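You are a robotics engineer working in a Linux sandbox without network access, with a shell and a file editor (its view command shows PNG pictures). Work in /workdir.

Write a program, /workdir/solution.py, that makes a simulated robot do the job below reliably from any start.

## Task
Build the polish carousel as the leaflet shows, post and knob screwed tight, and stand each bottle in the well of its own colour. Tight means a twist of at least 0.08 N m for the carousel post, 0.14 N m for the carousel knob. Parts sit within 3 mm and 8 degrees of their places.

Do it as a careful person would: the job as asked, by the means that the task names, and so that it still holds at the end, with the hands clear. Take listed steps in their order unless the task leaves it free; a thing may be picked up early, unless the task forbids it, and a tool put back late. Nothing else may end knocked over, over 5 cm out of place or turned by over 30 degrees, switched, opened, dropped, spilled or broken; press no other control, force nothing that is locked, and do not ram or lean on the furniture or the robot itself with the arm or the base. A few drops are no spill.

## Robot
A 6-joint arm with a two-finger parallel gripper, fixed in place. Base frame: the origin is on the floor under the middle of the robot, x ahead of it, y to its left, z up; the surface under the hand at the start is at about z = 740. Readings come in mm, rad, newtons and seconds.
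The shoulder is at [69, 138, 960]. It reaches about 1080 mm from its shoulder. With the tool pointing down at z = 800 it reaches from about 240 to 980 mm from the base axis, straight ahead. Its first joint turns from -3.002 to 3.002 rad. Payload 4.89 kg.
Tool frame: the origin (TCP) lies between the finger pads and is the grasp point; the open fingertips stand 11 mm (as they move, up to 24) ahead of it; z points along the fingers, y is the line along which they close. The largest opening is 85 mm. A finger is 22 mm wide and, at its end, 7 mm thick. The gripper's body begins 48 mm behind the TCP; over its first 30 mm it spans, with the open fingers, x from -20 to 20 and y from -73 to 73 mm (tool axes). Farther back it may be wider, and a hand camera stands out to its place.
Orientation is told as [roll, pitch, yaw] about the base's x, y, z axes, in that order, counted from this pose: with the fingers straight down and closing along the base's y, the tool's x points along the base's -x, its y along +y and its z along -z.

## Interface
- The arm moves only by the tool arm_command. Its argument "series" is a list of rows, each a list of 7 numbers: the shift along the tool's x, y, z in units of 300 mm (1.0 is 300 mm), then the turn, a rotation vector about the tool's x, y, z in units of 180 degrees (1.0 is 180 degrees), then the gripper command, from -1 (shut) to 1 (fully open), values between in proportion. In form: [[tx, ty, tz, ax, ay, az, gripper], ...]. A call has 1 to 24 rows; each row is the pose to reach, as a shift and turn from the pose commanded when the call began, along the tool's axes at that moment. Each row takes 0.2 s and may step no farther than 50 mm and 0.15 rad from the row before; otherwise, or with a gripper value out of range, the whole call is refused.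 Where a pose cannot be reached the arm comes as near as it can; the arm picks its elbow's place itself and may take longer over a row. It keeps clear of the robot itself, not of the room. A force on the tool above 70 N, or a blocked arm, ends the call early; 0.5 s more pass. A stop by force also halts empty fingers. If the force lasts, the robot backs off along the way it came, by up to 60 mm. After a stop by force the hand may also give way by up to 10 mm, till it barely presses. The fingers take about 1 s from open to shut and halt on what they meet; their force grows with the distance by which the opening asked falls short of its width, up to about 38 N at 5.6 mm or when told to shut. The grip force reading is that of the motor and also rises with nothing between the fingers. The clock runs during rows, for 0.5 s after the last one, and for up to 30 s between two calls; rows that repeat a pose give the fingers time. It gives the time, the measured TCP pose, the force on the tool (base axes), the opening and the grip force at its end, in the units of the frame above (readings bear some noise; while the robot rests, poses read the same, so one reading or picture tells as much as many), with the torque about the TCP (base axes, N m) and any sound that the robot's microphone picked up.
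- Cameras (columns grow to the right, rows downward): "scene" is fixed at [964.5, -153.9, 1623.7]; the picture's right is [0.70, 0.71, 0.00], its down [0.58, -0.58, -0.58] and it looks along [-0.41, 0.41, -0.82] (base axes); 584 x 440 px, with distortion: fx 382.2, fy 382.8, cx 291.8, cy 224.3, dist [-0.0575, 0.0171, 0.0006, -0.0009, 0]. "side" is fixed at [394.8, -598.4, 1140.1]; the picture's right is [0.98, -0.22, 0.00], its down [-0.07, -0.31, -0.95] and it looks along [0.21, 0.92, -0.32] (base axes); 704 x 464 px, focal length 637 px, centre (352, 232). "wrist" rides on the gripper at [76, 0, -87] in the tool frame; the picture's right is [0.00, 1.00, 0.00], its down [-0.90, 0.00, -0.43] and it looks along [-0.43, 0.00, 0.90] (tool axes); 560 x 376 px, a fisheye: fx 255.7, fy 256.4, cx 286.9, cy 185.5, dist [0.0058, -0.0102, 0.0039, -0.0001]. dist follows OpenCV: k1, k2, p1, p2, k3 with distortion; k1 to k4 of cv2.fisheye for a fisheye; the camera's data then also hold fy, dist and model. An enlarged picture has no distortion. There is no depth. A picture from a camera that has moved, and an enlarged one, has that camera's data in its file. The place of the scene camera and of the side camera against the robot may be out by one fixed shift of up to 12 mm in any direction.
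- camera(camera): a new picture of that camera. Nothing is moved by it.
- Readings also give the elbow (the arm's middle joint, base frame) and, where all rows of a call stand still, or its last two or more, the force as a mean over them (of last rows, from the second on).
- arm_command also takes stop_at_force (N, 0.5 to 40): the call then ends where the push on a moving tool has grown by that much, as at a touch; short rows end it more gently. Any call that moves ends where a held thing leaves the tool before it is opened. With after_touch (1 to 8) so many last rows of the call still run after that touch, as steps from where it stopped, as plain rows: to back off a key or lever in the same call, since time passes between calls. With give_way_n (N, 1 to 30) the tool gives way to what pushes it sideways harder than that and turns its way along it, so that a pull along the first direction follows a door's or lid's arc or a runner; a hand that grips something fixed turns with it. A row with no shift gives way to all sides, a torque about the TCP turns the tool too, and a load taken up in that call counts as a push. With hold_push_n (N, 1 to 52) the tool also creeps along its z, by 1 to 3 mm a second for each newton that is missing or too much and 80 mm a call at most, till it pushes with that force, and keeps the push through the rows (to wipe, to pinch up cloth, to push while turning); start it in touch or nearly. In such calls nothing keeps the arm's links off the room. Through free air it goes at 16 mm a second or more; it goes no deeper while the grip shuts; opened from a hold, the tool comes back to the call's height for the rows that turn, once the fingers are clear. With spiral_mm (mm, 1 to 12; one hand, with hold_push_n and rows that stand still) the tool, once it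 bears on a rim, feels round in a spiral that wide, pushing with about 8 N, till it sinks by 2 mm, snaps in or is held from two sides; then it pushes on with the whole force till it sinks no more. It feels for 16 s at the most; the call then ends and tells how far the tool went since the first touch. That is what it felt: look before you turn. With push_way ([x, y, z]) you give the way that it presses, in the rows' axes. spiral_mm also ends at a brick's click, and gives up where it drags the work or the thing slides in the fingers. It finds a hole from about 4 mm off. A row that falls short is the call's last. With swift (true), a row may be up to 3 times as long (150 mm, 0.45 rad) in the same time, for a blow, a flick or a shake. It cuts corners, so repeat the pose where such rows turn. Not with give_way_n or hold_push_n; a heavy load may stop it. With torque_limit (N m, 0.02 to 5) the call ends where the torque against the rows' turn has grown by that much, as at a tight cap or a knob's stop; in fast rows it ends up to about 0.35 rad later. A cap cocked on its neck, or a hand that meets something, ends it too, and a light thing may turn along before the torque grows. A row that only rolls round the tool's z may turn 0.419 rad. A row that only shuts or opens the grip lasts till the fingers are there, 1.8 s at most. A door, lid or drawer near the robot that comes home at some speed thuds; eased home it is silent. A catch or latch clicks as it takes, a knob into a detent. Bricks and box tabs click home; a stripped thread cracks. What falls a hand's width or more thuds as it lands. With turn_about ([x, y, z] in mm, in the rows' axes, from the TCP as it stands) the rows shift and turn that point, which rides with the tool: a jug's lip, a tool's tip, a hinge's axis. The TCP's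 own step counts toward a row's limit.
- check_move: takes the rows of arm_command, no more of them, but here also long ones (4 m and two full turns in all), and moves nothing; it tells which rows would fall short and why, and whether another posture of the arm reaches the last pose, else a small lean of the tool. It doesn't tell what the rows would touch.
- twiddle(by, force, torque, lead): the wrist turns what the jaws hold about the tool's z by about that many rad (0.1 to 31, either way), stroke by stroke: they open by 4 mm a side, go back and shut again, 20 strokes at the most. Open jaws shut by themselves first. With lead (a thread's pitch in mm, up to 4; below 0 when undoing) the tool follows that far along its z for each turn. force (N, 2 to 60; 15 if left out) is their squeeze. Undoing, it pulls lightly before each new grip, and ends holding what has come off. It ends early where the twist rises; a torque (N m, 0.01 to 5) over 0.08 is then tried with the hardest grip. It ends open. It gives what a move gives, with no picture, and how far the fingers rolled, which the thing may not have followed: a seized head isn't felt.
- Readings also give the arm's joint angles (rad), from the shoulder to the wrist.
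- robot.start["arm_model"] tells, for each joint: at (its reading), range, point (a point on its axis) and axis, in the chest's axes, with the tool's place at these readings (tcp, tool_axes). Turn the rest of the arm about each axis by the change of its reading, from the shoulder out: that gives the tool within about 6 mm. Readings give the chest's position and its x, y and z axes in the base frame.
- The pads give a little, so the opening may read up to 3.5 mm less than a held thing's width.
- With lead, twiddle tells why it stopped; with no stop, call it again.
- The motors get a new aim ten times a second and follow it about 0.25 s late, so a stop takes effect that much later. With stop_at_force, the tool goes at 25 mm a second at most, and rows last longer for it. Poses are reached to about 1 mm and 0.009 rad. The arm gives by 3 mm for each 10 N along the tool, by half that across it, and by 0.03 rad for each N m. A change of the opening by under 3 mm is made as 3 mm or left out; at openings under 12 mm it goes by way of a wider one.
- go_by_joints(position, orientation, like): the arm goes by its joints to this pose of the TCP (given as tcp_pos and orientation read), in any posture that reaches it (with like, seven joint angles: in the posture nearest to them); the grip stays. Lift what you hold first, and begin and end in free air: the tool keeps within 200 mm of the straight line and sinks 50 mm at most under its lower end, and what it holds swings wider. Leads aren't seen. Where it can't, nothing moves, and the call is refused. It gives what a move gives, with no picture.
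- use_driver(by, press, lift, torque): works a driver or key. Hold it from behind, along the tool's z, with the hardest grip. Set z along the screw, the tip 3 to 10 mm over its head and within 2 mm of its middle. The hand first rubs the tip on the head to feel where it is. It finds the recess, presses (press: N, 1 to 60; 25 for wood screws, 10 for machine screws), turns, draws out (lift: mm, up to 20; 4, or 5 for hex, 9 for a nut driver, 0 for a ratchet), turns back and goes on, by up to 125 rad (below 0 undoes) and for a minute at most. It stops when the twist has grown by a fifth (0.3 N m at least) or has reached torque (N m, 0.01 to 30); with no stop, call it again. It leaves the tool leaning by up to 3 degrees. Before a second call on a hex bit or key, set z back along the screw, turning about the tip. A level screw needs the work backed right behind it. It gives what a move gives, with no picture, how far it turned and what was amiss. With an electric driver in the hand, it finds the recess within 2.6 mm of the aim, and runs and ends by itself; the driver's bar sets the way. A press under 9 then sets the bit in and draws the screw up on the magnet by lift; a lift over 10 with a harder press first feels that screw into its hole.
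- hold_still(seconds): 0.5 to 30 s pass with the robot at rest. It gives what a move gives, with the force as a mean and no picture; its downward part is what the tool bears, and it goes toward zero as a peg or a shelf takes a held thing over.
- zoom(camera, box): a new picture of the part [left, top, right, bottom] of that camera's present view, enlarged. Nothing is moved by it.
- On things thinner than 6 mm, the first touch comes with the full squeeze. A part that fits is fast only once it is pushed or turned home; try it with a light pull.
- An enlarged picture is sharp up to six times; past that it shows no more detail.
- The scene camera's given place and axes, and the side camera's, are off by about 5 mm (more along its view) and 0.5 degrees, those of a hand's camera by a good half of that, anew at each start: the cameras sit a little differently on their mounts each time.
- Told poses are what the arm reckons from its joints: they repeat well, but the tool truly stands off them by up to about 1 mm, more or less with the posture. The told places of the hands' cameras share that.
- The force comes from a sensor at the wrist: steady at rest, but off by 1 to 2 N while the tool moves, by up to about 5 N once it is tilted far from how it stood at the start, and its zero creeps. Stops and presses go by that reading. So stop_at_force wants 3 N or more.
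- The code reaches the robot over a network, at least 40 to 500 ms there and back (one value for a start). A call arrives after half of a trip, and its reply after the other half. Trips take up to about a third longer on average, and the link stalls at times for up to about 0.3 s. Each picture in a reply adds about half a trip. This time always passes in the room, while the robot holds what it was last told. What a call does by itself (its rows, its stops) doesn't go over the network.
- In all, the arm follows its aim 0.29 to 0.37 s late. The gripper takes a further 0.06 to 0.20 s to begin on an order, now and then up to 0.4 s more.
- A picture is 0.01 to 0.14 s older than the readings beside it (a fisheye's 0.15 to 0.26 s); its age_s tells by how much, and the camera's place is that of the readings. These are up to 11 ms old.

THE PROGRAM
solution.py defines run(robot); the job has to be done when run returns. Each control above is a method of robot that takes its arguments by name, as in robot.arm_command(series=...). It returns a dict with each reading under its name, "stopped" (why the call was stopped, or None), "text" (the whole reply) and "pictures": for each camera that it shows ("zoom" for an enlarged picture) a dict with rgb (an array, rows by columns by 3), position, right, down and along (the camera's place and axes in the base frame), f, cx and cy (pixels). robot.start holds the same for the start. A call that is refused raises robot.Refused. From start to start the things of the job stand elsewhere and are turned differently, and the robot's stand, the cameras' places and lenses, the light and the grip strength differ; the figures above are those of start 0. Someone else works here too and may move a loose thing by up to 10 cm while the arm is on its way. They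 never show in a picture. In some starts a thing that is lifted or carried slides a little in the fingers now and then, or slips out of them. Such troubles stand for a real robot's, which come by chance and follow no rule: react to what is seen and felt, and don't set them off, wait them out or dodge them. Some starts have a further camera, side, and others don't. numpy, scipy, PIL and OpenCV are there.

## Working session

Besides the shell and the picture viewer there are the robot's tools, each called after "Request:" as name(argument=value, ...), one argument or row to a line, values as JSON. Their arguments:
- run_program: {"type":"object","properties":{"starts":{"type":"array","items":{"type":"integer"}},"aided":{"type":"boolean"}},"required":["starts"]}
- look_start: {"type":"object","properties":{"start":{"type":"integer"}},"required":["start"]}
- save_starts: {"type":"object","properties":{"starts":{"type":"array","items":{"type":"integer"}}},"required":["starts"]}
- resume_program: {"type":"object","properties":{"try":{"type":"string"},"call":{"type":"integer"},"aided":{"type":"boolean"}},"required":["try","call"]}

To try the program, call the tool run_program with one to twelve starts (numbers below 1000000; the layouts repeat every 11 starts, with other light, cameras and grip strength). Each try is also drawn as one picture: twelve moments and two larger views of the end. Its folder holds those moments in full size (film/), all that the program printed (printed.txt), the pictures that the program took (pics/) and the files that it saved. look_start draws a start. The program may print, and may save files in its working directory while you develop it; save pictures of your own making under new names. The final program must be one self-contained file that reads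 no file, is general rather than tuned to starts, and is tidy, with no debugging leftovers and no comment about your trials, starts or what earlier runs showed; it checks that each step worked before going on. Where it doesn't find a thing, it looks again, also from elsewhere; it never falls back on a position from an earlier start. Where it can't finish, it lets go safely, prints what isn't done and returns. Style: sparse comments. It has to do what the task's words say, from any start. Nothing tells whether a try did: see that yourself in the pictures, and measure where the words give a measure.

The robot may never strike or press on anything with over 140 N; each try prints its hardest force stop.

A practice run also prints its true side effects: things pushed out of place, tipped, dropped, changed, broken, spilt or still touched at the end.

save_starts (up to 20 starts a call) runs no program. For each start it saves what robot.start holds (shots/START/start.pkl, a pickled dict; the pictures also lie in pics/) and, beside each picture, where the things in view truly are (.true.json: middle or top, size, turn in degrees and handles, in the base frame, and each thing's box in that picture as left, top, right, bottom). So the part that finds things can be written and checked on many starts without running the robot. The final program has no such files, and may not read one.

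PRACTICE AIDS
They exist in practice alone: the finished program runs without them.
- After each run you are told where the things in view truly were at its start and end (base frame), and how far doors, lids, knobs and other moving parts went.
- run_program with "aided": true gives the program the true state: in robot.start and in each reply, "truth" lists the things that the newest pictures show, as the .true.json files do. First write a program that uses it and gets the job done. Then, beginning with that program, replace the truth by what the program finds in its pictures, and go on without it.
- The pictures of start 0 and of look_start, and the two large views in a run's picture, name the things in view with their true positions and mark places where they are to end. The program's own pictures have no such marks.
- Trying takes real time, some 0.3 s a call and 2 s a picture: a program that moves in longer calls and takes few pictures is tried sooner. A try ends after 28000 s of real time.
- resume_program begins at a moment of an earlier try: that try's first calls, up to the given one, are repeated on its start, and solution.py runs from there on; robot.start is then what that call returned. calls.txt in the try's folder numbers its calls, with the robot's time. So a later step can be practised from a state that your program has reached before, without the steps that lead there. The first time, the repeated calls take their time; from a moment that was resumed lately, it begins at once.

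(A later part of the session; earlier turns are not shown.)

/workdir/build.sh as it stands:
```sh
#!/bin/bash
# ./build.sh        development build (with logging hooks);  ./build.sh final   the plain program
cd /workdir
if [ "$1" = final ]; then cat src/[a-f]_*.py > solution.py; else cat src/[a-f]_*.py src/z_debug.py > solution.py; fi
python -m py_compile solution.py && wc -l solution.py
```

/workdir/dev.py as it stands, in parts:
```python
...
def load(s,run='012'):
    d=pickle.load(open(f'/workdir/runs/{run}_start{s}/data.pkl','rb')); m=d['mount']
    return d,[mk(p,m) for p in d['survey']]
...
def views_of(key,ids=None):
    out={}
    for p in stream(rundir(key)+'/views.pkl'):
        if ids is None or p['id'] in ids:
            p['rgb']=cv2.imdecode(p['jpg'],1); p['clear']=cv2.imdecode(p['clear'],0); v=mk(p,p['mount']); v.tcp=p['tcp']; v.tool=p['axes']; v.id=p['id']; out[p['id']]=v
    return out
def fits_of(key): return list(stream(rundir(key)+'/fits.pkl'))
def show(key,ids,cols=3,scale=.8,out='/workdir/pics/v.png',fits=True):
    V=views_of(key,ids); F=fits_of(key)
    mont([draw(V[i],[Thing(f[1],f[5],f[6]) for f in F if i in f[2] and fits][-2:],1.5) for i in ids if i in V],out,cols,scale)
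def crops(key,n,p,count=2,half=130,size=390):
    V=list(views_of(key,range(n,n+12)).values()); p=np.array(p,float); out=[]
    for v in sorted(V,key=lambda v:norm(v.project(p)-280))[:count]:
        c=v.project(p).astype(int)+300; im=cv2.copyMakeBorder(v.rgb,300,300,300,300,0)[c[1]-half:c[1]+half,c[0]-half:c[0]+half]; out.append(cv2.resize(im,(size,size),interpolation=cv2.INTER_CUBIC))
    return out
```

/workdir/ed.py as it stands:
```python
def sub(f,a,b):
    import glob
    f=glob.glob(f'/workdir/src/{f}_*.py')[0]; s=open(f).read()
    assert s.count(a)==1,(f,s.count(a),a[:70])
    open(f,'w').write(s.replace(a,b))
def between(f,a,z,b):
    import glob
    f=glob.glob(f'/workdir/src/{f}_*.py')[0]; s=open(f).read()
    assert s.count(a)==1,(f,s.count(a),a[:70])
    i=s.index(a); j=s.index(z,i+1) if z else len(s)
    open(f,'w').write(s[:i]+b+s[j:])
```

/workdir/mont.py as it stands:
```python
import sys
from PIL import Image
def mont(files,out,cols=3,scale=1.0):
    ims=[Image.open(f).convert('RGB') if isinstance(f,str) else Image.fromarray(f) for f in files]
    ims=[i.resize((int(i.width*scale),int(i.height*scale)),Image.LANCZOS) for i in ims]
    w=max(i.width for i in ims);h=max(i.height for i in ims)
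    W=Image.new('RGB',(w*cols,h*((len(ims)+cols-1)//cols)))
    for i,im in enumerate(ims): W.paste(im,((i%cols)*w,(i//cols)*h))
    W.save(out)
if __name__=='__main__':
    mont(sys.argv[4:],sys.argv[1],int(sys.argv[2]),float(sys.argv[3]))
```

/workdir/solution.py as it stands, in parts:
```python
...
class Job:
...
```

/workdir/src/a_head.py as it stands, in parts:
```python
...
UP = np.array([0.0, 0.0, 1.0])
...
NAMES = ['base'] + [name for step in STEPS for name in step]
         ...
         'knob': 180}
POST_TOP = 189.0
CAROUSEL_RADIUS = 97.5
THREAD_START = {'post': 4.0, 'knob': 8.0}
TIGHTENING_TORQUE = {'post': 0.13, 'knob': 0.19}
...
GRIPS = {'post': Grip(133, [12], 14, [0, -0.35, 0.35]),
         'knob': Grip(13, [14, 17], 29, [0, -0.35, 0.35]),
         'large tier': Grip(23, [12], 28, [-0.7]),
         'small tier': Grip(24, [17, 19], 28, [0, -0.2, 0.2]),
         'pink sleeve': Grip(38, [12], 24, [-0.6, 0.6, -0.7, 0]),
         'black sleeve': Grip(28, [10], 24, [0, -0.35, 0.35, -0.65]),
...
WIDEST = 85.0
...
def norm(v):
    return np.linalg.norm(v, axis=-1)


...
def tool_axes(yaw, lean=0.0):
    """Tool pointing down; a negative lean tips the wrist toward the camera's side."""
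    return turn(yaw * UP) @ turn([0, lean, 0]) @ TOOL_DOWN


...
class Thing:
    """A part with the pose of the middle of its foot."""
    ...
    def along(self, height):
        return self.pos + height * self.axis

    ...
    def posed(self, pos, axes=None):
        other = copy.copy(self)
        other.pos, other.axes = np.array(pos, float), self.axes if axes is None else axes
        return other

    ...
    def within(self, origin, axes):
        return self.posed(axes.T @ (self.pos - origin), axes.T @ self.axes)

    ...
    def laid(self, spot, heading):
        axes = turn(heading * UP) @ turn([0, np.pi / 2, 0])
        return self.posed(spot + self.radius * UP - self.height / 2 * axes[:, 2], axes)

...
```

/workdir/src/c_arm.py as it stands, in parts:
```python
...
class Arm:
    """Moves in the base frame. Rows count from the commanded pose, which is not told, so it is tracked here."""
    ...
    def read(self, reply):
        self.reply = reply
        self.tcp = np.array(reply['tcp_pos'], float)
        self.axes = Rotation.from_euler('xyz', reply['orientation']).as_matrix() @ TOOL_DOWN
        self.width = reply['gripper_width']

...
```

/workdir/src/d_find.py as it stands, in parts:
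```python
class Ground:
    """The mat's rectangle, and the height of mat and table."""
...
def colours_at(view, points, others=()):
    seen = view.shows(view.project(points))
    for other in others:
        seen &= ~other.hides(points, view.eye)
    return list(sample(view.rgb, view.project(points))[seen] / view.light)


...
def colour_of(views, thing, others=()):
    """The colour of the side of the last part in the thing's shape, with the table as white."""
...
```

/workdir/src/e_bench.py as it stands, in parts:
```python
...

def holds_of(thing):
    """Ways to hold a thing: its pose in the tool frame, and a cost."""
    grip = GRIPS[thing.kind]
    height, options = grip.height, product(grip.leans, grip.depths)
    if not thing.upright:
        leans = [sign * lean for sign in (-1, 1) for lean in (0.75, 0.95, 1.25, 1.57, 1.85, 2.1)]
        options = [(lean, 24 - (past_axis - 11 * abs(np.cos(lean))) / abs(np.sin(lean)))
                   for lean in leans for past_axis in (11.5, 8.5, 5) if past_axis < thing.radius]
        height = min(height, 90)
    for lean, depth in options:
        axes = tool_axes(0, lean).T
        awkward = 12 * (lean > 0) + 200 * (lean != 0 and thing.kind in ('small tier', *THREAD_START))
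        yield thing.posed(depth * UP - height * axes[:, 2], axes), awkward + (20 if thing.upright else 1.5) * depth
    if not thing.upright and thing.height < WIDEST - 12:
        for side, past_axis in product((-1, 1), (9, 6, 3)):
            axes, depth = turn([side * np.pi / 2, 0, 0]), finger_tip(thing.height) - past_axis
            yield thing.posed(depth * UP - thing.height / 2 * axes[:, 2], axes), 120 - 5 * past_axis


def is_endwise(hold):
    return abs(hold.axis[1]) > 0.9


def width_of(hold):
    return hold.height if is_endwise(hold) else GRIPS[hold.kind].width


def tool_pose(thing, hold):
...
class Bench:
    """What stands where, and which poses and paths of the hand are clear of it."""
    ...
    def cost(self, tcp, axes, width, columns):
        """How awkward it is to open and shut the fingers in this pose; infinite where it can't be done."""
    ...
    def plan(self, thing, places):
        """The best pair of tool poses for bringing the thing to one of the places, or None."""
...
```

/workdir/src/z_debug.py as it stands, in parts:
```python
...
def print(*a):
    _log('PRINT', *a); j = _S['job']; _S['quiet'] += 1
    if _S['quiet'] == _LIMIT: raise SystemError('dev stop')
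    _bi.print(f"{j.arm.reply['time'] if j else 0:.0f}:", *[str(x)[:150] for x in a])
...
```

```bash
cd /workdir && for s in 106 116; do echo == $s; grep -B1 -A9 "TEST SLIDE" runs/031_start$s/log.txt | grep -v "fit \|^--\|hover" | cut -c17-150; done
```

```text
== 106
took red width 16.9 hold [ 0.   0.  64.4] [ 0.004  0.    -1.   ]
TEST SLIDE 10 15.8
  STOPPED stopped in row 5: the held thing left the tool; the commanded pose is now the measured one [581.9 390.8 907. ] [-0.2 -0.2  0
PRINT stopped in row 5: the held thing left the tool; the commanded pose is now the measured one
STOCK v 42 placed ['base', 'post', 'large tier'] centre [616.3 289.8 745.3] pink [497. 619. 780.] 0.78; white [653. 574. 780.] 0.78; y
PLAN purple (236.1, 'lean 0.00 yaw -0.35', 'lean 0.00 yaw 0.70')
took purple width 16.9 hold [ 0.4  0.  63.7] [-0.002 -0.    -1.   ]
took green width 16.9 hold [ 0.1 -0.1 63.8] [ 0.002  0.002 -1.   ]
TEST SLIDE 14 15.5
  held v 66 0.67 slid [-0.1  0.2 17.9] tipped [-0.001 -0.001 -0.   ] w 14.8 Fz -0.1
PRINT the green bottle has slid far in the fingers
  held v 67 0.77 slid [ 0.1  0.1 18.2] tipped [-0.001 -0.001 -0.   ] w 14.8 Fz 0.1
  lowered -0.0 xy [-0.2 -0.3] F [-0.6 -0.4  1. ] stopped in row 6: the force on
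STOCK v 68 placed ['base', 'post', 'large tier', 'purple', 'orange'] centre [616.3 290.2 745.3] pink [497. 619. 780.] 0.78; white [653
took blue width 16.9 hold [16.5 -0.2 61.7] [-0.297  0.005 -0.955]
TEST SLIDE 18 15.1
  held v 92 0.72 slid [ 5.6  0.1 17.6] tipped [-0.002 -0.001  0.001] w 15.1 Fz 0.0
PRINT the blue bottle has slid far in the fingers
  held v 93 0.75 slid [ 5.6  0.1 17.6] tipped [-0.002 -0.003  0.001] w 15.1 Fz -0.7
  lowered 0.1 xy [-0.3  0.5] F [ 0.7 -0.9  0.3] stopped in row 8: the force on
took white width 17.3 hold [16.1 -0.  61.7] [-0.298  0.001 -0.954]
TEST SLIDE 17 15.1
  held v 215 0.77 slid [ 5.1 -0.  16.7] tipped [ 0.001  0.    -0.   ] w 15.1 Fz -0.4
PRINT the white bottle has slid far in the fingers
  held v 216 0.76 slid [ 5.  0. 16.] tipped [-0.    -0.002  0.   ] w 15.1 Fz -0.4
  lowered 0.1 xy [ 1.  -0.4] F [ 0.6 -0.6  0.3] stopped in row 7: the force on
== 116
took red width 17.1 hold [ 0.3  0.1 64.1] [-0.002 -0.002 -1.   ]
TEST SLIDE 10 16.0
  held v 36 0.68 slid [-0.4  0.1  9.9] tipped [ 0.  0. -0.] w 16.0 Fz 0.0
PRINT the red bottle has slid far in the fingers
  held v 37 0.72 slid [-0.5  0.1  9.8] tipped [ 0.  0. -0.] w 16.0 Fz 0.4
  lowered -0.2 xy [0.3 0.4] F [ 0.6 -0.1  0.4] stopped in row 7: the force on
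STOCK v 38 placed ['base', 'post', 'large tier'] centre [615.1 290.  745.1] orange [675. 493. 780.] 0.74; yellow [573. 550. 780.] 0.77
PLAN red (221.5, 'lean 0.00 yaw 1.05', 'lean 0.00 yaw -0.70')
took green width 17.1 hold [ 0.5  0.2 63.7] [-0.002 -0.005 -1.   ]
TEST SLIDE 14 15.6
  held v 72 0.69 slid [ 0.4 -0.  14.1] tipped [ 0.001 -0.001 -0.   ] w 15.6 Fz 0.7
PRINT the green bottle has slid far in the fingers
  held v 73 0.57 slid [ 0.1  0.2 13.6] tipped [-0. -0.  0.] w 15.6 Fz 0.8
  lowered 0.6 xy [-0.3 -0.2] F [ 0.6 -0.1  1.1] stopped in row 8: the force on
took blue width 16.7 hold [-0.1  0.  63.7] [-0.003  0.    -1.   ]
TEST SLIDE 18 15.2
  held v 103 0.74 slid [ 0.1 -0.  18.3] tipped [-0.    -0.002  0.   ] w 15.2 Fz 0.2
PRINT the blue bottle has slid far in the fingers
  held v 104 0.7 slid [-0.3  0.2 19.1] tipped [-0.001 -0.002  0.   ] w 15.2 Fz 0.7
  lowered -0.9 xy [ 0.2 -0.1] F [1.  0.4 1.4] stopped in row 9: the force on
took black width 16.3 hold [ 0.3  0.1 63.9] [-0.003 -0.002 -1.   ]
TEST SLIDE 15 15.2
  held v 154 0.54 slid [ 0.   0.2 15. ] tipped [-0.001 -0.     0.   ] w 15.2 Fz 0.8
PRINT the black bottle has slid far in the fingers
  held v 155 0.74 slid [ 0.3  0.1 13.8] tipped [-0.001  0.001  0.   ] w 15.2 Fz -0.1
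  lowered 1.1 xy [-0.4  0.3] F [ 0.6 -0.5  1.7] stopped in row 7: the force on
took white width 17.1 hold [15.6  0.1 61.8] [-0.297 -0.002 -0.955]
TEST SLIDE 17 15.6
  STOPPED stopped in row 5: the held thing left the tool; the commanded pose is now the measured one [512.9 130.4 942.2] [ 0.9 -0.5  0
PRINT stopped in row 5: the held thing left the tool; the commanded pose is now the measured one
```

```bash
cd /workdir && grep "STOCK" runs/031_start106/log.txt | sed -E 's/.*STOCK v ([0-9]+).*( black \[[^;]*).*/\1 \2/' | cut -c1-60 | tr '\n' ';'; echo; grep -A12 -m1 "PLAN black None" runs/031_start106/log.txt | cut -c1-140; python - <<'E'
from dev import *
import re
ids=[int(x) for x in re.findall(r'STOCK v (\d+)',open('runs/031_start106/log.txt').read())]
mont(crops('031_start106',ids[1],(691,379,761),2,150)+crops('031_start106',ids[-1],(691,379,761),1,150),'pics/v.png',3,1)
E
```

```text
5  black [676. 427. 780.] 0.62;42  black [676. 427. 780.] 0.68;68  black [676. 427. 780.] 0.66;94  black [692. 379. 760.] 0.46 LYING MISSING [];[  1585 r 1455] STOCK v 180 placed ['base', 'post', 'large t;[  1651 r 1514] STOCK v 192 placed ['base', 'post', 'large t;217  black [692. 380. 760.] 0.47 LYING MISSING [];235  black [692. 380. 760.] 0.50 LYING MISSING [];248  black [692. 380. 760.] 0.47 LYING MISSING [];261  black [692. 380. 760.] 0.50 LYING MISSING [];[  2230 r 2008] STOCK v 274 placed ['base', 'post', 'large t;286  black [692. 380. 760.] 0.47 LYING MISSING [];[  2377 r 2134] STOCK v 299 placed ['base', 'post', 'large t;311  black [692. 380. 760.] 0.51 LYING MISSING [];[  2518 r 2261] STOCK v 324 placed ['base', 'post', 'large t;[  2578 r 2318] STOCK v 336 placed ['base', 'post', 'large t;
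[  1530 r 1396] PLAN black None
[  1530 r 1398] PLAN black None
[  1530 r 1398] PRINT the hand does not get at the black bottle
[  1585 r 1433]   fit follow_carousel large tier v [190, 191] 0.79 pos [615.7 290.  767.4] moved [-0.1  0.3  0.1] yaw -178.8
[  1585 r 1434]   fit follow_carousel small tier v [190, 191] 0.75 pos [616.  290.3 849.8] moved [0.3 0.2 0.5] yaw -178.1
[  1585 r 1434]   fit is_seated red v [190, 191] 0.69 pos [538.3 289.1 771.1] moved [ 0.1  0.4 -0.2] axis [-0.005 -0.016]
[  1585 r 1435]   fit is_seated orange v [190, 191] 0.61 pos [561.5 234.  771.2] moved [-0.6 -0.2 -0.1] axis [0.009 0.001]
[  1585 r 1435]   fit is_seated yellow v [190, 191] 0.65 pos [616.4 211.5 771.4] moved [-1.2 -1.   0.1] axis [ 0.01  -0.003]
[  1585 r 1435]   fit is_seated green v [190, 191] 0.59 pos [671.5 235.9 771.1] moved [-0.6 -0.4 -0.2] axis [0.015 0.004]
[  1585 r 1436]   fit is_seated teal v [190, 191] 0.54 pos [694.1 291.8 771.2] moved [ 0.3 -0.  -0.1] axis [ 0.003 -0.012]
[  1585 r 1436]   fit is_seated blue v [190, 191] 0.66 pos [669.6 347.8 771.7] moved [-0.3  1.4  0.4] axis [ 0.005 -0.017]
[  1585 r 1436]   fit is_seated purple v [190, 191] 0.66 pos [614.6 368.7 771.6] moved [0.2 0.6 0.3] axis [ 0.001 -0.003]
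[  1585 r 1437]   fit is_seated pink v [190, 191] 0.66 pos [559.  344.8 771.3] moved [-0.9  0.6  0. ] axis [-0.001 -0.008]
```

View /workdir/pics/v.png

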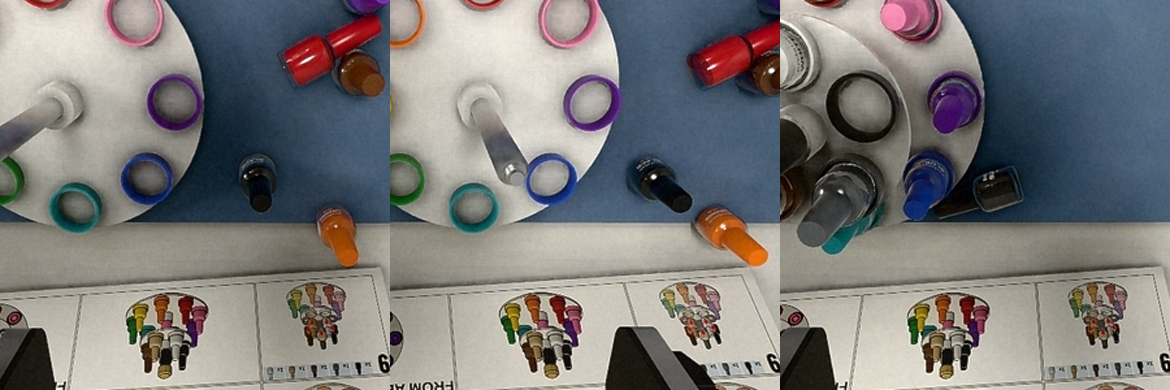

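```bash
cd /workdir && cat > t31.py <<'E'
from dev import *
import sys
class R: start=pickle.load(open('shots/100/start.pkl','rb'))
arm=Arm(R)
g=Ground.__new__(Ground); g.centre=np.array([552,295,746.]); g.half=np.array([168,366.]); g.axes=np.eye(3); g.mat_z=746
b=Bench(arm,g); b.centre=np.array([615,290,746.]); b.placed=[n for n in NAMES if n!='black']; b.thread_left={}; b.yaws={'large tier':np.pi}
for rel in np.arange(0,181,30):
    row=[]
    for az in (50,100,160,215,290):
        a=np.radians(az); u=np.array([np.cos(a),np.sin(a),0])
        for r in np.arange(100,140,1.):
            t=Thing('black').laid(b.centre+r*u,a+np.radians(rel))
            if min(norm((t.along(h)-b.centre)[:2])-w for h,w in ((2,12),(10,12),(20,12),(28,12),(40,3),(50,2),(60,1),(69,0)))>97.5: break
        spot=np.array([480,120,746.]); t0=time.time()
        p=b.plan(t,[t.posed(spot,np.eye(3))]); k='stand'
        if not p: p=b.plan(t,[t.laid(spot, np.arctan2(spot[1], spot[0]) + side) for side in (-1.9, -1.57, 1.57, 1.9)]); k='lay'
        row.append(f'{k}{width_of(t.within(*p.take)):.0f}' if p else '-----')
    print(rel,row,round(time.time()-t0,1))
E
python t31.py; python - <<'E'
from ed import *
between('e','def holds_of(','    if not thing.upright and thing.height < WIDEST','''def holds_of(thing):
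    """Ways to hold a thing: its pose in the tool frame, and a cost."""
    grip = GRIPS[thing.kind]
    heights, options = [grip.height], product(grip.leans, grip.depths)
    if not thing.upright:
        leans = [sign * lean for sign in (-1, 1) for lean in (0.75, 0.95, 1.25, 1.57, 1.85, 2.1)]
        options = [(lean, 24 - (past_axis - 11 * abs(np.cos(lean))) / abs(np.sin(lean)))
                   for lean in leans for past_axis in (11.5, 8.5, 5) if past_axis < thing.radius]
        heights = [min(grip.height, 90)] + [GLASS_HEIGHT / 2] * (thing.kind == 'bottle')
    for (lean, depth), height in product(options, heights):
        axes = tool_axes(0, lean).T
        awkward = 12 * (lean > 0) + 200 * (lean != 0 and thing.kind in ('small tier', *THREAD_START))
        awkward += 80 * (height != heights[0]) + (20 if thing.upright else 1.5) * depth
        yield thing.posed(depth * UP - height * axes[:, 2], axes), awkward
''')
sub('e','''def width_of(hold):
''','''def width_of(hold):
    if hold.kind == 'bottle' and not is_endwise(hold) and (14 * UP - hold.pos) @ hold.axis < GLASS_HEIGHT:
        return 2 * hold.radius
''')
sub('a','POST_TOP = 189.0\n','POST_TOP = 189.0\nGLASS_HEIGHT = 32.0\n')
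E
python t31.py
```

```text
0 ['lay16', 'stand16', 'stand16', 'stand16', 'stand16'] 6.6
30 ['stand16', 'stand16', 'stand16', 'stand16', 'stand16'] 6.0
60 ['stand16', 'stand16', 'stand16', 'stand16', 'stand16'] 5.2
90 ['lay69', 'lay69', 'lay69', 'lay69', 'lay69'] 5.9
120 ['-----', '-----', '-----', '-----', '-----'] 7.2
150 ['-----', '-----', '-----', '-----', '-----'] 6.4
180 ['lay16', 'lay16', 'lay16', 'lay16', 'lay16'] 12.0
Still running in the background as job /tmp/bash_jobs.1000/81900890f729 (pid 7744).
```

```bash
tail -7 /tmp/bash_jobs.1000/81900890f729/stdout
```

```text
0 ['stand29', 'stand16', 'stand16', 'stand16', 'stand16'] 12.6
30 ['stand16', 'stand16', 'stand16', 'stand16', 'stand16'] 10.8
60 ['stand16', 'stand16', 'stand16', 'stand16', 'stand16'] 8.3
90 ['lay69', 'lay69', 'lay69', 'lay69', 'lay69'] 14.8
120 ['-----', '-----', '-----', '-----', '-----'] 17.0
150 ['lay29', 'lay29', 'lay29', 'lay29', 'lay29'] 16.6
180 ['lay16', 'lay16', 'lay16', 'lay16', 'lay16'] 12.8
```

```bash
cd /workdir && cat > src/y_body.txt <<'E'

_holds = holds_of; _cnt = {}
def holds_of(thing):
    for h, c in _holds(thing):
        if thing.upright or thing.kind != 'bottle' or _cnt.get(thing.name, 0) > 2 or width_of(h) == 29: yield h, c
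_rest = Job.resting_places
def _rest2(self, thing):
    _cnt[thing.name] = _cnt.get(thing.name, 0) + 1
    return list(_rest(self, thing))[(_cnt[thing.name] == 1 and not thing.upright):]
Job.resting_places = _rest2
_adv = Job.advance
def _adv2(self, names):
    if names == ['pink sleeve']: raise SystemError('dev stop')
    return _adv(self, names)
Job.advance = _adv2
E
./build.sh && cat src/y_body.txt >> solution.py
```

```text
1602 solution.py
```

Request:
run_program(
  starts=[110,103],
)

```text
start 110: the program ran to its end; ended at 836 s after 346 calls; force stops 0; side effects: none; picture: runs/032_start110/film.png
truly, at the start (base frame, mm): red lacquer middle [527.0, 160.0, 780.0], turned -127.0 degrees; orange lacquer middle [768.0, 116.0, 780.0], turned -93.0 degrees; yellow lacquer middle [499.0, 692.0, 774.0], turned -91.0 degrees; green lacquer middle [550.0, 652.0, 755.0], turned 150.0 degrees; teal lacquer middle [597.0, 695.0, 774.0], turned 25.0 degrees; blue lacquer middle [737.0, 678.0, 754.0], turned 1.0 degrees; purple lacquer middle [496.0, 432.0, 780.0], turned 66.0 degrees; pink lacquer middle [481.0, 530.0, 780.0], turned 136.0 degrees; large tier middle [662.0, -22.0, 761.0], turned -90.0 degrees; white lacquer middle [677.0, 604.0, 780.0], turned -97.0 degrees; beige lacquer middle [536.0, 254.0, 780.0], turned 100.0 degrees; brown lacquer middle [647.0, 443.0, 780.0], turned -91.0 degrees; grey lacquer middle [712.0, 511.0, 780.0], turned -11.0 degrees; black lacquer middle [668.0, 396.0, 780.0], turned -7.0 degrees; small tier middle [476.0, 29.0, 761.0], turned 96.0 degrees; pink sleeve middle [496.0, 322.0, 772.0], turned 77.0 degrees
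truly, at the end (base frame, mm): red lacquer middle [587.0, 243.0, 807.0], turned -129.0 degrees; orange lacquer middle [608.0, 188.0, 807.0], turned -17.0 degrees; yellow lacquer middle [662.0, 162.0, 807.0], turned -141.0 degrees; green lacquer middle [719.0, 183.0, 807.0], turned -155.0 degrees; teal lacquer middle [744.0, 238.0, 807.0], turned 25.0 degrees; blue lacquer middle [723.0, 293.0, 807.0], turned 7.0 degrees; purple lacquer middle [668.0, 319.0, 807.0], turned 76.0 degrees; pink lacquer middle [612.0, 297.0, 807.0], turned 105.0 degrees; large tier middle [665.0, 240.0, 783.0], turned -92.0 degrees; white lacquer middle [677.0, 604.0, 780.0], turned -97.0 degrees; beige lacquer middle [536.0, 254.0, 780.0], turned 100.0 degrees; brown lacquer middle [647.0, 443.0, 780.0], turned -91.0 degrees; grey lacquer middle [712.0, 511.0, 780.0], turned -11.0 degrees; black lacquer middle [668.0, 396.0, 780.0], turned -7.0 degrees; small tier middle [476.0, 29.0, 761.0], turned 96.0 degrees; pink sleeve middle [496.0, 322.0, 772.0], turned 77.0 degrees
530: the green bottle is not where it was
DEV STOP

start 103: the program ran to its end; ended at 864 s after 380 calls; force stops 0; side effects: none; picture: runs/032_start103/film.png
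truly, at the start (base frame, mm): red lacquer middle [597.0, 477.0, 780.0], turned -115.0 degrees; orange lacquer middle [715.0, 456.0, 780.0], turned 12.0 degrees; yellow lacquer middle [503.0, 756.0, 774.0], turned -53.0 degrees; green lacquer middle [625.0, 611.0, 780.0], turned -17.0 degrees; teal lacquer middle [422.0, 775.0, 754.0], turned 8.0 degrees; blue lacquer middle [564.0, 775.0, 774.0], turned -117.0 degrees; purple lacquer middle [392.0, 304.0, 780.0], turned 125.0 degrees; pink lacquer middle [667.0, 774.0, 774.0], turned 18.0 degrees; large tier middle [612.0, 78.0, 761.0], turned -90.0 degrees; white lacquer middle [675.0, 609.0, 780.0], turned -115.0 degrees; beige lacquer middle [487.0, 460.0, 780.0], turned -80.0 degrees; brown lacquer middle [597.0, 543.0, 780.0], turned -91.0 degrees; grey lacquer middle [429.0, 647.0, 780.0], turned 13.0 degrees; black lacquer middle [660.0, 447.0, 780.0], turned -137.0 degrees; small tier middle [414.0, 79.0, 761.0], turned 1.0 degrees; pink sleeve middle [505.0, 245.0, 772.0], turned 146.0 degrees
truly, at the end (base frame, mm): red lacquer middle [537.0, 341.0, 807.0], turned -137.0 degrees; orange lacquer middle [560.0, 286.0, 807.0], turned 90.0 degrees; yellow lacquer middle [614.0, 262.0, 807.0], turned -145.0 degrees; green lacquer middle [670.0, 284.0, 807.0], turned -53.0 degrees; teal lacquer middle [694.0, 339.0, 807.0], turned 36.0 degrees; blue lacquer middle [672.0, 394.0, 807.0], turned 134.0 degrees; purple lacquer middle [617.0, 418.0, 807.0], turned 135.0 degrees; pink lacquer middle [561.0, 395.0, 807.0], turned -59.0 degrees; large tier middle [615.0, 340.0, 783.0], turned -91.0 degrees; white lacquer middle [535.0, 164.0, 780.0], turned -95.0 degrees; beige lacquer middle [487.0, 460.0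, 780.0], turned -80.0 degrees; brown lacquer middle [597.0, 543.0, 780.0], turned -91.0 degrees; grey lacquer middle [429.0, 647.0, 780.0], turned 13.0 degrees; black lacquer middle [455.0, 193.0, 780.0], turned -157.0 degrees; small tier middle [414.0, 79.0, 761.0], turned 1.0 degrees; pink sleeve middle [505.0, 245.0, 772.0], turned 146.0 degrees
446: stopped in row 6: the held thing left the tool; the commanded pose is now the measured one
DEV STOP
```

```bash
cd /workdir && for s in 110 103; do echo == $s; grep -E -B1 -A5 "took (green|blue|teal|yellow) width 2" runs/032_start$s/log.txt | grep -v "^--\|hover\|STOCK" | cut -c17-130; done; grep -B4 "is not where it was" runs/032_start110/log.txt | cut -c17-150; grep STOCK runs/032_start110/log.txt | grep -o "green \[[^;]*"
```

```text
== 110
  fit sight green v [84] 0.39 pos [532.4 623.6 758.4] moved [-0.7 -0.1 -0.1] axis [0.493 0.869]
took green width 28.9 hold [-16.9  -0.3  13. ] [1.    0.01  0.005]
  held v 85 0.68 slid [ 0.2 -0.3  4.6] tipped [ 0.     0.001 -0.003] w 28.9 Fz -1.7
  lowered 2.0 xy [ 0.1 -0.2] F [-1.   0.  -1.4] stopped in row 5: the force on
spot for green [539. 538. 745.]
PLAN green (59.5, 'lean 0.62 yaw 1.54', 'lean 0.95 yaw 0.70')
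  fit sight blue v [98] 0.4 pos [736.4 639.6 760.6] moved [-0.3  0.3  0.3] axis [-0.038  0.998]
took blue width 28.6 hold [16.1 -0.2 18.2] [-1.     0.007  0.011]
  held v 99 0.59 slid [-0.6 -0.1  1.4] tipped [0.    0.002 0.   ] w 28.6 Fz -2.1
  lowered 6.6 xy [-0.1 -0.7] F [-0.3 -0.8 -0.8] stopped in row 17: the force o
spot for blue [535. 526. 745.]
PLAN blue (142.0, 'lean 0.82 yaw 1.54', 'lean 0.75 yaw 0.70')
  fit sight blue v [102] 0.7 pos [656.5 -49.8 759.6] moved [-0.2  1.5  0.3] axis [0.043 0.999]
took blue width 28.6 hold [10.3 -0.1 29.7] [-0.684  0.004 -0.729]
  held v 103 0.64 slid [0.3 0.3 0.4] tipped [ 0.002 -0.001 -0.001] w 28.6 Fz -2.7
  lowered -0.2 xy [-0.3  0.2] F [ 0.  -2.6 -2.5] stopped in row 8: the force on
PLAN blue (225.1, 'lean 0.00 yaw 0.70', 'lean 0.00 yaw 0.17')
  fit sight blue v [104] 0.74 pos [534.  525.5 744.8] moved [-0.9 -0.8  0. ]
== 103
  fit sight green v [96] 0.64 pos [633.9 625.6 759.1] moved [-0.5 -0.3  0.3] axis [0.36  0.933]
took green width 28.5 hold [16.8  1.1 12.2] [-0.999 -0.032  0.01 ]
  held v 97 0.64 slid [-0.2  0.   7.3] tipped [ 0.     0.122 -0.001] w 28.5 Fz 0.4
  lowered -0.6 xy [ 0.4 -0.1] F [ 0.2 -1.5  1. ] stopped in row 7: the force on
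spot for green [540.  32. 745.]
PLAN green (63.7, 'lean 0.62 yaw 1.68', 'lean 0.95 yaw -0.87')
  fit sight teal v [109] 0.66 pos [427.9 739.7 754.2] moved [-0.8 -0.   1. ] axis [-0.12   0.992]
took teal width 28.5 hold [16.   0.4 11.4] [-1.    -0.01   0.021]
  held v 110 0.69 slid [-1.   0.   2.6] tipped [-0.    -0.002 -0.001] w 28.5 Fz -0.3
  lowered -1.9 xy [ 0.  -0.2] F [-0.2 -0.7  1.6] stopped in row 9: the force on
spot for teal [536.  24. 745.]
PLAN teal (143.7, 'lean 0.82 yaw 1.68', 'lean 0.75 yaw 0.52')
  fit sight teal v [113] 0.71 pos [628.5  32.3 759.3] moved [-0.1 -0.4 -0.2] axis [-0.114  0.993]
took teal width 28.5 hold [10.5  0.  31.1] [-0.675 -0.001 -0.738]
  held v 114 0.66 slid [0.4 0.2 0.6] tipped [ 0.001  0.    -0.001] w 28.5 Fz 2.0
  lowered -0.7 xy [-0.2  0.1] F [-1.7 -2.1  2.7] stopped in row 8: the force on
PLAN teal (225.3, 'lean 0.00 yaw -0.17', 'lean 0.00 yaw 0.52')
  fit sight teal v [115] 0.71 pos [535.8  23.1 744.6] moved [-0.7 -0.8  0. ]
spot for green [659. -18. 745.]
PLAN green (100.9, 'lean 0.02 yaw 1.07', 'lean 0.00 yaw -1.60')
  fit sight green v [68] 0.49 pos [531.8 620.6 758. ] moved [-0.   0.2 -1. ] axis [0.477 0.878]
  fit sight green v [69] 0.49 pos [529.5 618.5 758.4] moved [-2.3 -2.1  0. ] axis [0.482 0.875]
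PRINT the green bottle is not where it was
green [548. 651. 760.] 0.55 LYING
green [549. 651. 760.] 0.56 LYING
```

```bash
cd /workdir && python - <<'E'
from dev import *
F=[f for f in fits_of('032_start110') if f[0]=='sight' and f[2][0] in (68,69)]; V=views_of('032_start110',[68,69])
for f in F:
    v=V[f[2][0]]; t=Thing(f[1],f[5],f[6]); print(v.id,colours_at(v,t.along(53)[None]),colour_of([v],t))
show('032_start110',[68,69],2,.7)
E
```

```text
68 [array([ 8., 76., 19.])] [13. 74. 24.]
69 [array([11., 66., 21.])] [52. 69. 49.]
```

View /workdir/pics/v.png

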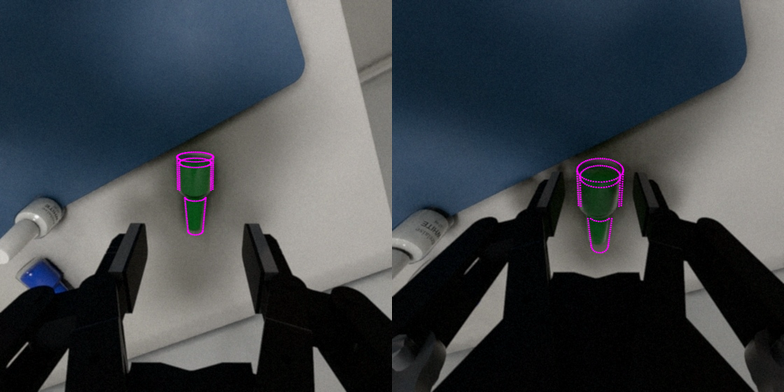

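```bash
cd /workdir && ./build.sh final; awk 'length>120' solution.py | wc -l; grep -c "open(\|pickle\|DEV\|truth\|TEST" solution.py; md5sum solution.py; diff runs/030_start111/solution.py solution.py
```

```text
1529 solution.py
0
0
c08f2a73b93813e3de71906fa3a7b3ae  solution.py
30a31
> GLASS_HEIGHT = 32.0
48c49
< LOW_CARRY = 16.0
---
> LOW_CARRY = 20.0
440c441
<     slides = np.r_[np.arange(-3, 4)[:, None] * frame[:, 0], np.arange(-9, 4)[:, None] * held.axis] * 1.5
---
>     slides = np.r_[np.arange(-3, 4)[:, None] * frame[:, 0], np.arange(-13, 4)[:, None] * held.axis] * 1.5
845c846
<     height, options = grip.height, product(grip.leans, grip.depths)
---
>     heights, options = [grip.height], product(grip.leans, grip.depths)
850,851c851,852
<         height = min(height, 90)
<     for lean, depth in options:
---
>         heights = [min(grip.height, 90)] + [GLASS_HEIGHT / 2] * (thing.kind == 'bottle')
>     for (lean, depth), height in product(options, heights):
854c855,856
<         yield thing.posed(depth * UP - height * axes[:, 2], axes), awkward + (20 if thing.upright else 1.5) * depth
---
>         awkward += 80 * (height != heights[0]) + (20 if thing.upright else 1.5) * depth
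>         yield thing.posed(depth * UP - height * axes[:, 2], axes), awkward
865a868,869
>     if hold.kind == 'bottle' and not is_endwise(hold) and (14 * UP - hold.pos) @ hold.axis < GLASS_HEIGHT:
>         return 2 * hold.radius
976c980,981
<         tops = np.where(side_gaps(parts, columns) < 22, columns[:, 3], 0).max(1, initial=self.ground.mat_z + 70)
---
>         tops = columns[:, 3] + 14 * in_passing
>         tops = np.where(side_gaps(parts, columns) < 22, tops, 0).max(1, initial=self.ground.mat_z + 70)
995c1000
<         return [path[0], path[0], path[-1], path[-1]] if len(path) > 2 else []
---
>         return path[:1] * 3 + path[-1:] * 2 if len(path) > 2 else []
1026c1031
<         self.hold = self.first_hold = self.taken_from = None
---
>         self.hold = self.first_hold = self.first_width = self.taken_from = None
1244c1249
<         self.taken_from = thing
---
>         self.first_width, self.taken_from = arm.width, thing
1293c1298
<         place = self.carry_over(places, 25)
---
>         place = self.carry_over(places, 30)
1295,1296c1300,1301
<         self.hover(place, 20)
<         if self.lower(place, 10, 4, overrun=45) > leeway:
---
>         self.hover(place, 25)
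>         if self.lower(place, 19, 4, overrun=45) > leeway:
1327a1333,1334
>         if name in TIER_OF and self.first_width - self.arm.width > 1.1:  # the cap tapers toward its top
>             raise Trouble(f'the {self.hold.label} has slid far in the fingers')
```

Request:
run_program(
  starts=[121,122,123,124,125,126],
)

```text
start 121: the program ran to its end; ended at 1928 s after 690 calls; force stops 0; side effects: none; picture: runs/033_start121/film.png
truly, at the start (base frame, mm): red lacquer middle [527.0, 160.0, 780.0], turned -127.0 degrees; orange lacquer middle [768.0, 116.0, 780.0], turned -93.0 degrees; yellow lacquer middle [499.0, 692.0, 774.0], turned -91.0 degrees; green lacquer middle [550.0, 652.0, 755.0], turned 150.0 degrees; teal lacquer middle [597.0, 695.0, 774.0], turned 25.0 degrees; blue lacquer middle [737.0, 678.0, 754.0], turned 1.0 degrees; purple lacquer middle [496.0, 432.0, 780.0], turned 66.0 degrees; pink lacquer middle [481.0, 530.0, 780.0], turned 136.0 degrees; large tier middle [662.0, -22.0, 761.0], turned -90.0 degrees; white lacquer middle [677.0, 604.0, 780.0], turned -97.0 degrees; beige lacquer middle [536.0, 254.0, 780.0], turned 100.0 degrees; brown lacquer middle [647.0, 443.0, 780.0], turned -91.0 degrees; grey lacquer middle [712.0, 511.0, 780.0], turned -11.0 degrees; black lacquer middle [668.0, 396.0, 780.0], turned -7.0 degrees; small tier middle [476.0, 29.0, 761.0], turned 96.0 degrees; pink sleeve middle [496.0, 322.0, 772.0], turned 77.0 degrees
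truly, at the end (base frame, mm): red lacquer middle [587.0, 241.0, 807.0], turned -168.0 degrees; orange lacquer middle [609.0, 187.0, 807.0], turned -17.0 degrees; yellow lacquer middle [664.0, 162.0, 807.0], turned -65.0 degrees; green lacquer middle [719.0, 184.0, 807.0], turned -92.0 degrees; teal lacquer middle [744.0, 238.0, 807.0], turned 26.0 degrees; blue lacquer middle [722.0, 294.0, 807.0], turned -2.0 degrees; purple lacquer middle [667.0, 318.0, 807.0], turned 77.0 degrees; pink lacquer middle [612.0, 296.0, 807.0], turned 97.0 degrees; large tier middle [665.0, 240.0, 783.0], turned -91.0 degrees; white lacquer middle [625.0, 241.0, 889.0], turned -147.0 degrees; beige lacquer middle [653.0, 202.0, 889.0], turned -10.0 degrees; brown lacquer middle [697.0, 216.0, 889.0], turned 178.0 degrees; grey lacquer middle [699.0, 262.0, 889.0], turned 9.0 degrees; black lacquer middle [654.0, 278.0, 889.0], turned 174.0 degrees; small tier middle [665.0, 240.0, 865.0], turned -92.0 degrees; pink sleeve middle [665.0, 240.0, 824.0], turned 85.0 degrees
stopped in row 8: the held thing left the tool; the commanded pose is now the measured one
stopped in row 8: the held thing left the tool; the commanded pose is now the measured one
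stopped in row 5: the held thing left the tool; the commanded pose is now the measured one
stopped in row 5: the held thing left the tool; the commanded pose is now the measured one
the carousel is built, post and knob are tight, and all bottles stand in their wells

start 122: the program ran to its end; ended at 1323 s after 467 calls; force stops 0; side effects: none; picture: runs/033_start122/film.png
truly, at the start (base frame, mm): red lacquer middle [394.0, 369.0, 780.0], turned -70.0 degrees; orange lacquer middle [586.0, 640.0, 780.0], turned -62.0 degrees; yellow lacquer middle [587.0, 880.0, 774.0], turned 118.0 degrees; green lacquer middle [434.0, 733.0, 780.0], turned 68.0 degrees; teal lacquer middle [365.0, 772.0, 780.0], turned -13.0 degrees; blue lacquer middle [469.0, 876.0, 754.0], turned 0.0 degrees; purple lacquer middle [322.0, 606.0, 780.0], turned -109.0 degrees; pink lacquer middle [374.0, 712.0, 780.0], turned -154.0 degrees; large tier middle [512.0, 178.0, 761.0], turned -90.0 degrees; white lacquer middle [548.0, 796.0, 780.0], turned -118.0 degrees; beige lacquer middle [425.0, 551.0, 780.0], turned -42.0 degrees; brown lacquer middle [474.0, 630.0, 780.0], turned -84.0 degrees; grey lacquer middle [345.0, 881.0, 774.0], turned -4.0 degrees; black lacquer middle [572.0, 548.0, 780.0], turned -91.0 degrees; small tier middle [321.0, 175.0, 761.0], turned -162.0 degrees; pink sleeve middle [339.0, 461.0, 772.0], turned -179.0 degrees
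truly, at the end (base frame, mm): red lacquer middle [437.0, 440.0, 807.0], turned -62.0 degrees; orange lacquer middle [459.0, 385.0, 807.0], turned -23.0 degrees; yellow lacquer middle [514.0, 362.0, 807.0], turned 158.0 degrees; green lacquer middle [570.0, 383.0, 807.0], turned 28.0 degrees; teal lacquer middle [594.0, 439.0, 807.0], turned -23.0 degrees; blue lacquer middle [571.0, 494.0, 807.0], turned 19.0 degrees; purple lacquer middle [516.0, 518.0, 807.0], turned -110.0 degrees; pink lacquer middle [461.0, 496.0, 807.0], turned -133.0 degrees; large tier middle [515.0, 440.0, 783.0], turned -91.0 degrees; white lacquer middle [476.0, 440.0, 889.0], turned -168.0 degrees; beige lacquer middle [503.0, 402.0, 889.0], turned -52.0 degrees; brown lacquer middle [548.0, 416.0, 889.0], turned -154.0 degrees; grey lacquer middle [549.0, 463.0, 889.0], turned 76.0 degrees; black lacquer middle [503.0, 478.0, 889.0], turned -50.0 degrees; small tier middle [515.0, 440.0, 865.0], turned -90.0 degrees; pink sleeve middle [515.0, 440.0, 824.0], turned -180.0 degrees
the carousel is built, post and knob are tight, and all bottles stand in their wells

start 123: the program ran to its end; ended at 1101 s after 408 calls; force stops 0; side effects: none; picture: runs/033_start123/film.png
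truly, at the start (base frame, mm): red lacquer middle [547.0, 377.0, 780.0], turned -115.0 degrees; orange lacquer middle [687.0, 580.0, 774.0], turned -160.0 degrees; yellow lacquer middle [443.0, 654.0, 774.0], turned 14.0 degrees; green lacquer middle [522.0, 683.0, 774.0], turned -152.0 degrees; teal lacquer middle [598.0, 646.0, 774.0], turned -76.0 degrees; blue lacquer middle [387.0, 646.0, 774.0], turned -121.0 degrees; purple lacquer middle [335.0, 369.0, 780.0], turned 68.0 degrees; pink lacquer middle [553.0, 517.0, 780.0], turned -50.0 degrees; large tier middle [562.0, -22.0, 761.0], turned -90.0 degrees; white lacquer middle [600.0, 572.0, 780.0], turned 3.0 degrees; beige lacquer middle [438.0, 346.0, 780.0], turned -122.0 degrees; brown lacquer middle [377.0, 441.0, 780.0], turned -70.0 degrees; grey lacquer middle [392.0, 529.0, 780.0], turned 174.0 degrees; black lacquer middle [601.0, 382.0, 780.0], turned -157.0 degrees; small tier middle [363.0, -67.0, 761.0], turned 167.0 degrees; pink sleeve middle [456.0, 161.0, 772.0], turned 167.0 degrees
truly, at the end (base frame, mm): red lacquer middle [488.0, 240.0, 807.0], turned -125.0 degrees; orange lacquer middle [510.0, 185.0, 807.0], turned -82.0 degrees; yellow lacquer middle [564.0, 161.0, 807.0], turned -77.0 degrees; green lacquer middle [621.0, 183.0, 807.0], turned 168.0 degrees; teal lacquer middle [643.0, 238.0, 807.0], turned -86.0 degrees; blue lacquer middle [622.0, 294.0, 807.0], turned -160.0 degrees; purple lacquer middle [567.0, 317.0, 807.0], turned 68.0 degrees; pink lacquer middle [511.0, 296.0, 807.0], turned -82.0 degrees; large tier middle [565.0, 240.0, 783.0], turned -91.0 degrees; white lacquer middle [526.0, 241.0, 889.0], turned -37.0 degrees; beige lacquer middle [552.0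, 202.0, 889.0], turned 97.0 degrees; brown lacquer middle [597.0, 215.0, 889.0], turned -131.0 degrees; grey lacquer middle [598.0, 262.0, 889.0], turned -16.0 degrees; black lacquer middle [553.0, 278.0, 889.0], turned -66.0 degrees; small tier middle [565.0, 240.0, 865.0], turned -91.0 degrees; pink sleeve middle [565.0, 240.0, 824.0], turned 137.0 degrees
the carousel is built, post and knob are tight, and all bottles stand in their wells

start 124: the program ran to its end; ended at 1061 s after 441 calls; force stops 0; side effects: none; picture: runs/033_start124/film.png
truly, at the start (base frame, mm): red lacquer middle [534.0, 492.0, 780.0], turned -132.0 degrees; orange lacquer middle [621.0, 504.0, 780.0], turned 156.0 degrees; yellow lacquer middle [532.0, 773.0, 774.0], turned 110.0 degrees; green lacquer middle [467.0, 665.0, 780.0], turned -82.0 degrees; teal lacquer middle [442.0, 794.0, 774.0], turned -24.0 degrees; blue lacquer middle [639.0, 756.0, 774.0], turned -145.0 degrees; purple lacquer middle [453.0, 543.0, 780.0], turned -16.0 degrees; pink lacquer middle [390.0, 623.0, 780.0], turned 18.0 degrees; large tier middle [562.0, 78.0, 761.0], turned -90.0 degrees; white lacquer middle [350.0, 778.0, 774.0], turned 134.0 degrees; beige lacquer middle [457.0, 413.0, 780.0], turned 131.0 degrees; brown lacquer middle [547.0, 543.0, 780.0], turned -91.0 degrees; grey lacquer middle [562.0, 683.0, 780.0], turned -39.0 degrees; black lacquer middle [612.0, 445.0, 780.0], turned -40.0 degrees; small tier middle [367.0, 52.0, 761.0], turned -109.0 degrees; pink sleeve middle [452.0, 270.0, 772.0], turned -77.0 degrees
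truly, at the end (base frame, mm): red lacquer middle [488.0, 342.0, 807.0], turned -133.0 degrees; orange lacquer middle [509.0, 287.0, 807.0], turned -156.0 degrees; yellow lacquer middle [563.0, 262.0, 807.0], turned 80.0 degrees; green lacquer middle [619.0, 284.0, 807.0], turned -122.0 degrees; teal lacquer middle [644.0, 338.0, 807.0], turned -53.0 degrees; blue lacquer middle [622.0, 394.0, 807.0], turned 105.0 degrees; purple lacquer middle [568.0, 418.0, 807.0], turned -17.0 degrees; pink lacquer middle [512.0, 397.0, 807.0], turned -22.0 degrees; large tier middle [565.0, 340.0, 783.0], turned -92.0 degrees; white lacquer middle [526.0, 342.0, 889.0], turned 74.0 degrees; beige lacquer middle [552.0, 303.0, 889.0], turned -159.0 degrees; brown lacquer middle [597.0, 316.0, 889.0], turned -152.0 degrees; grey lacquer middle [598.0, 363.0, 889.0], turned -69.0 degrees; black lacquer middle [555.0, 378.0, 889.0], turned -160.0 degrees; small tier middle [565.0, 340.0, 865.0], turned -92.0 degrees; pink sleeve middle [565.0, 340.0, 824.0], turned -59.0 degrees
the carousel is built, post and knob are tight, and all bottles stand in their wells

start 125: the program ran to its end; ended at 1471 s after 521 calls; force stops 0; side effects: none; picture: runs/033_start125/film.png
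truly, at the start (base frame, mm): red lacquer middle [597.0, 477.0, 780.0], turned -115.0 degrees; orange lacquer middle [715.0, 456.0, 780.0], turned 12.0 degrees; yellow lacquer middle [503.0, 756.0, 774.0], turned -53.0 degrees; green lacquer middle [625.0, 611.0, 780.0], turned -17.0 degrees; teal lacquer middle [422.0, 775.0, 754.0], turned 8.0 degrees; blue lacquer middle [564.0, 775.0, 774.0], turned -117.0 degrees; purple lacquer middle [392.0, 304.0, 780.0], turned 125.0 degrees; pink lacquer middle [667.0, 774.0, 774.0], turned 18.0 degrees; large tier middle [612.0, 78.0, 761.0], turned -90.0 degrees; white lacquer middle [675.0, 609.0, 780.0], turned -115.0 degrees; beige lacquer middle [487.0, 460.0, 780.0], turned -80.0 degrees; brown lacquer middle [597.0, 543.0, 780.0], turned -91.0 degrees; grey lacquer middle [429.0, 647.0, 780.0], turned 13.0 degrees; black lacquer middle [660.0, 447.0, 780.0], turned -137.0 degrees; small tier middle [414.0, 79.0, 761.0], turned 1.0 degrees; pink sleeve middle [505.0, 245.0, 772.0], turned 146.0 degrees
truly, at the end (base frame, mm): red lacquer middle [538.0, 340.0, 807.0], turned -148.0 degrees; orange lacquer middle [560.0, 286.0, 807.0], turned 90.0 degrees; yellow lacquer middle [615.0, 262.0, 807.0], turned -54.0 degrees; green lacquer middle [670.0, 284.0, 807.0], turned -28.0 degrees; teal lacquer middle [694.0, 340.0, 807.0], turned 14.0 degrees; blue lacquer middle [671.0, 395.0, 807.0], turned 133.0 degrees; purple lacquer middle [616.0, 418.0, 807.0], turned 135.0 degrees; pink lacquer middle [561.0, 396.0, 807.0], turned -61.0 degrees; large tier middle [615.0, 340.0, 783.0], turned -90.0 degrees; white lacquer middle [575.0, 342.0, 889.0], turned -155.0 degrees; beige lacquer middle [603.0, 302.0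, 889.0], turned -41.0 degrees; brown lacquer middle [647.0, 317.0, 889.0], turned -153.0 degrees; grey lacquer middle [649.0, 364.0, 889.0], turned -177.0 degrees; black lacquer middle [604.0, 378.0, 889.0], turned -38.0 degrees; small tier middle [615.0, 340.0, 865.0], turned -91.0 degrees; pink sleeve middle [615.0, 340.0, 824.0], turned 147.0 degrees
the large tier is not where it was
the carousel is built, post and knob are tight, and all bottles stand in their wells

start 126: the program ran to its end; ended at 1281 s after 487 calls; force stops 0; side effects: none; picture: runs/033_start126/film.png
truly, at the start (base frame, mm): red lacquer middle [497.0, 477.0, 780.0], turned -115.0 degrees; orange lacquer middle [575.0, 543.0, 780.0], turned -78.0 degrees; yellow lacquer middle [486.0, 609.0, 780.0], turned 6.0 degrees; green lacquer middle [327.0, 647.0, 780.0], turned 40.0 degrees; teal lacquer middle [363.0, 756.0, 774.0], turned -66.0 degrees; blue lacquer middle [373.0, 699.0, 780.0], turned 108.0 degrees; purple lacquer middle [419.0, 543.0, 780.0], turned -93.0 degrees; pink lacquer middle [440.0, 753.0, 774.0], turned 179.0 degrees; large tier middle [512.0, 78.0, 761.0], turned -90.0 degrees; white lacquer middle [574.0, 775.0, 774.0], turned -34.0 degrees; beige lacquer middle [388.0, 495.0, 780.0], turned 25.0 degrees; brown lacquer middle [497.0, 543.0, 780.0], turned -91.0 degrees; grey lacquer middle [516.0, 682.0, 780.0], turned 115.0 degrees; black lacquer middle [566.0, 479.0, 780.0], turned -81.0 degrees; small tier middle [314.0, 60.0, 761.0], turned 58.0 degrees; pink sleeve middle [330.0, 358.0, 772.0], turned 26.0 degrees
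truly, at the end (base frame, mm): red lacquer middle [437.0, 342.0, 807.0], turned -116.0 degrees; orange lacquer middle [459.0, 287.0, 807.0], turned -40.0 degrees; yellow lacquer middle [513.0, 263.0, 807.0], turned -84.0 degrees; green lacquer middle [570.0, 283.0, 807.0], turned -9.0 degrees; teal lacquer middle [594.0, 339.0, 807.0], turned -137.0 degrees; blue lacquer middle [572.0, 394.0, 807.0], turned 58.0 degrees; purple lacquer middle [518.0, 418.0, 807.0], turned -93.0 degrees; pink lacquer middle [462.0, 396.0, 807.0], turned 139.0 degrees; large tier middle [515.0, 340.0, 783.0], turned -91.0 degrees; white lacquer middle [476.0, 341.0, 889.0], turned -84.0 degrees; beige lacquer middle [502.0, 303.0, 889.0], turned 54.0 degrees; brown lacquer middle [547.0, 315.0, 889.0], turned 29.0 degrees; grey lacquer middle [549.0, 363.0, 889.0], turned 114.0 degrees; black lacquer middle [505.0, 378.0, 889.0], turned 168.0 degrees; small tier middle [515.0, 340.0, 865.0], turned -91.0 degrees; pink sleeve middle [515.0, 340.0, 824.0], turned 15.0 degrees
stopped in row 10: the held thing left the tool; the commanded pose is now the measured one
the carousel is built, post and knob are tight, and all bottles stand in their wells
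```

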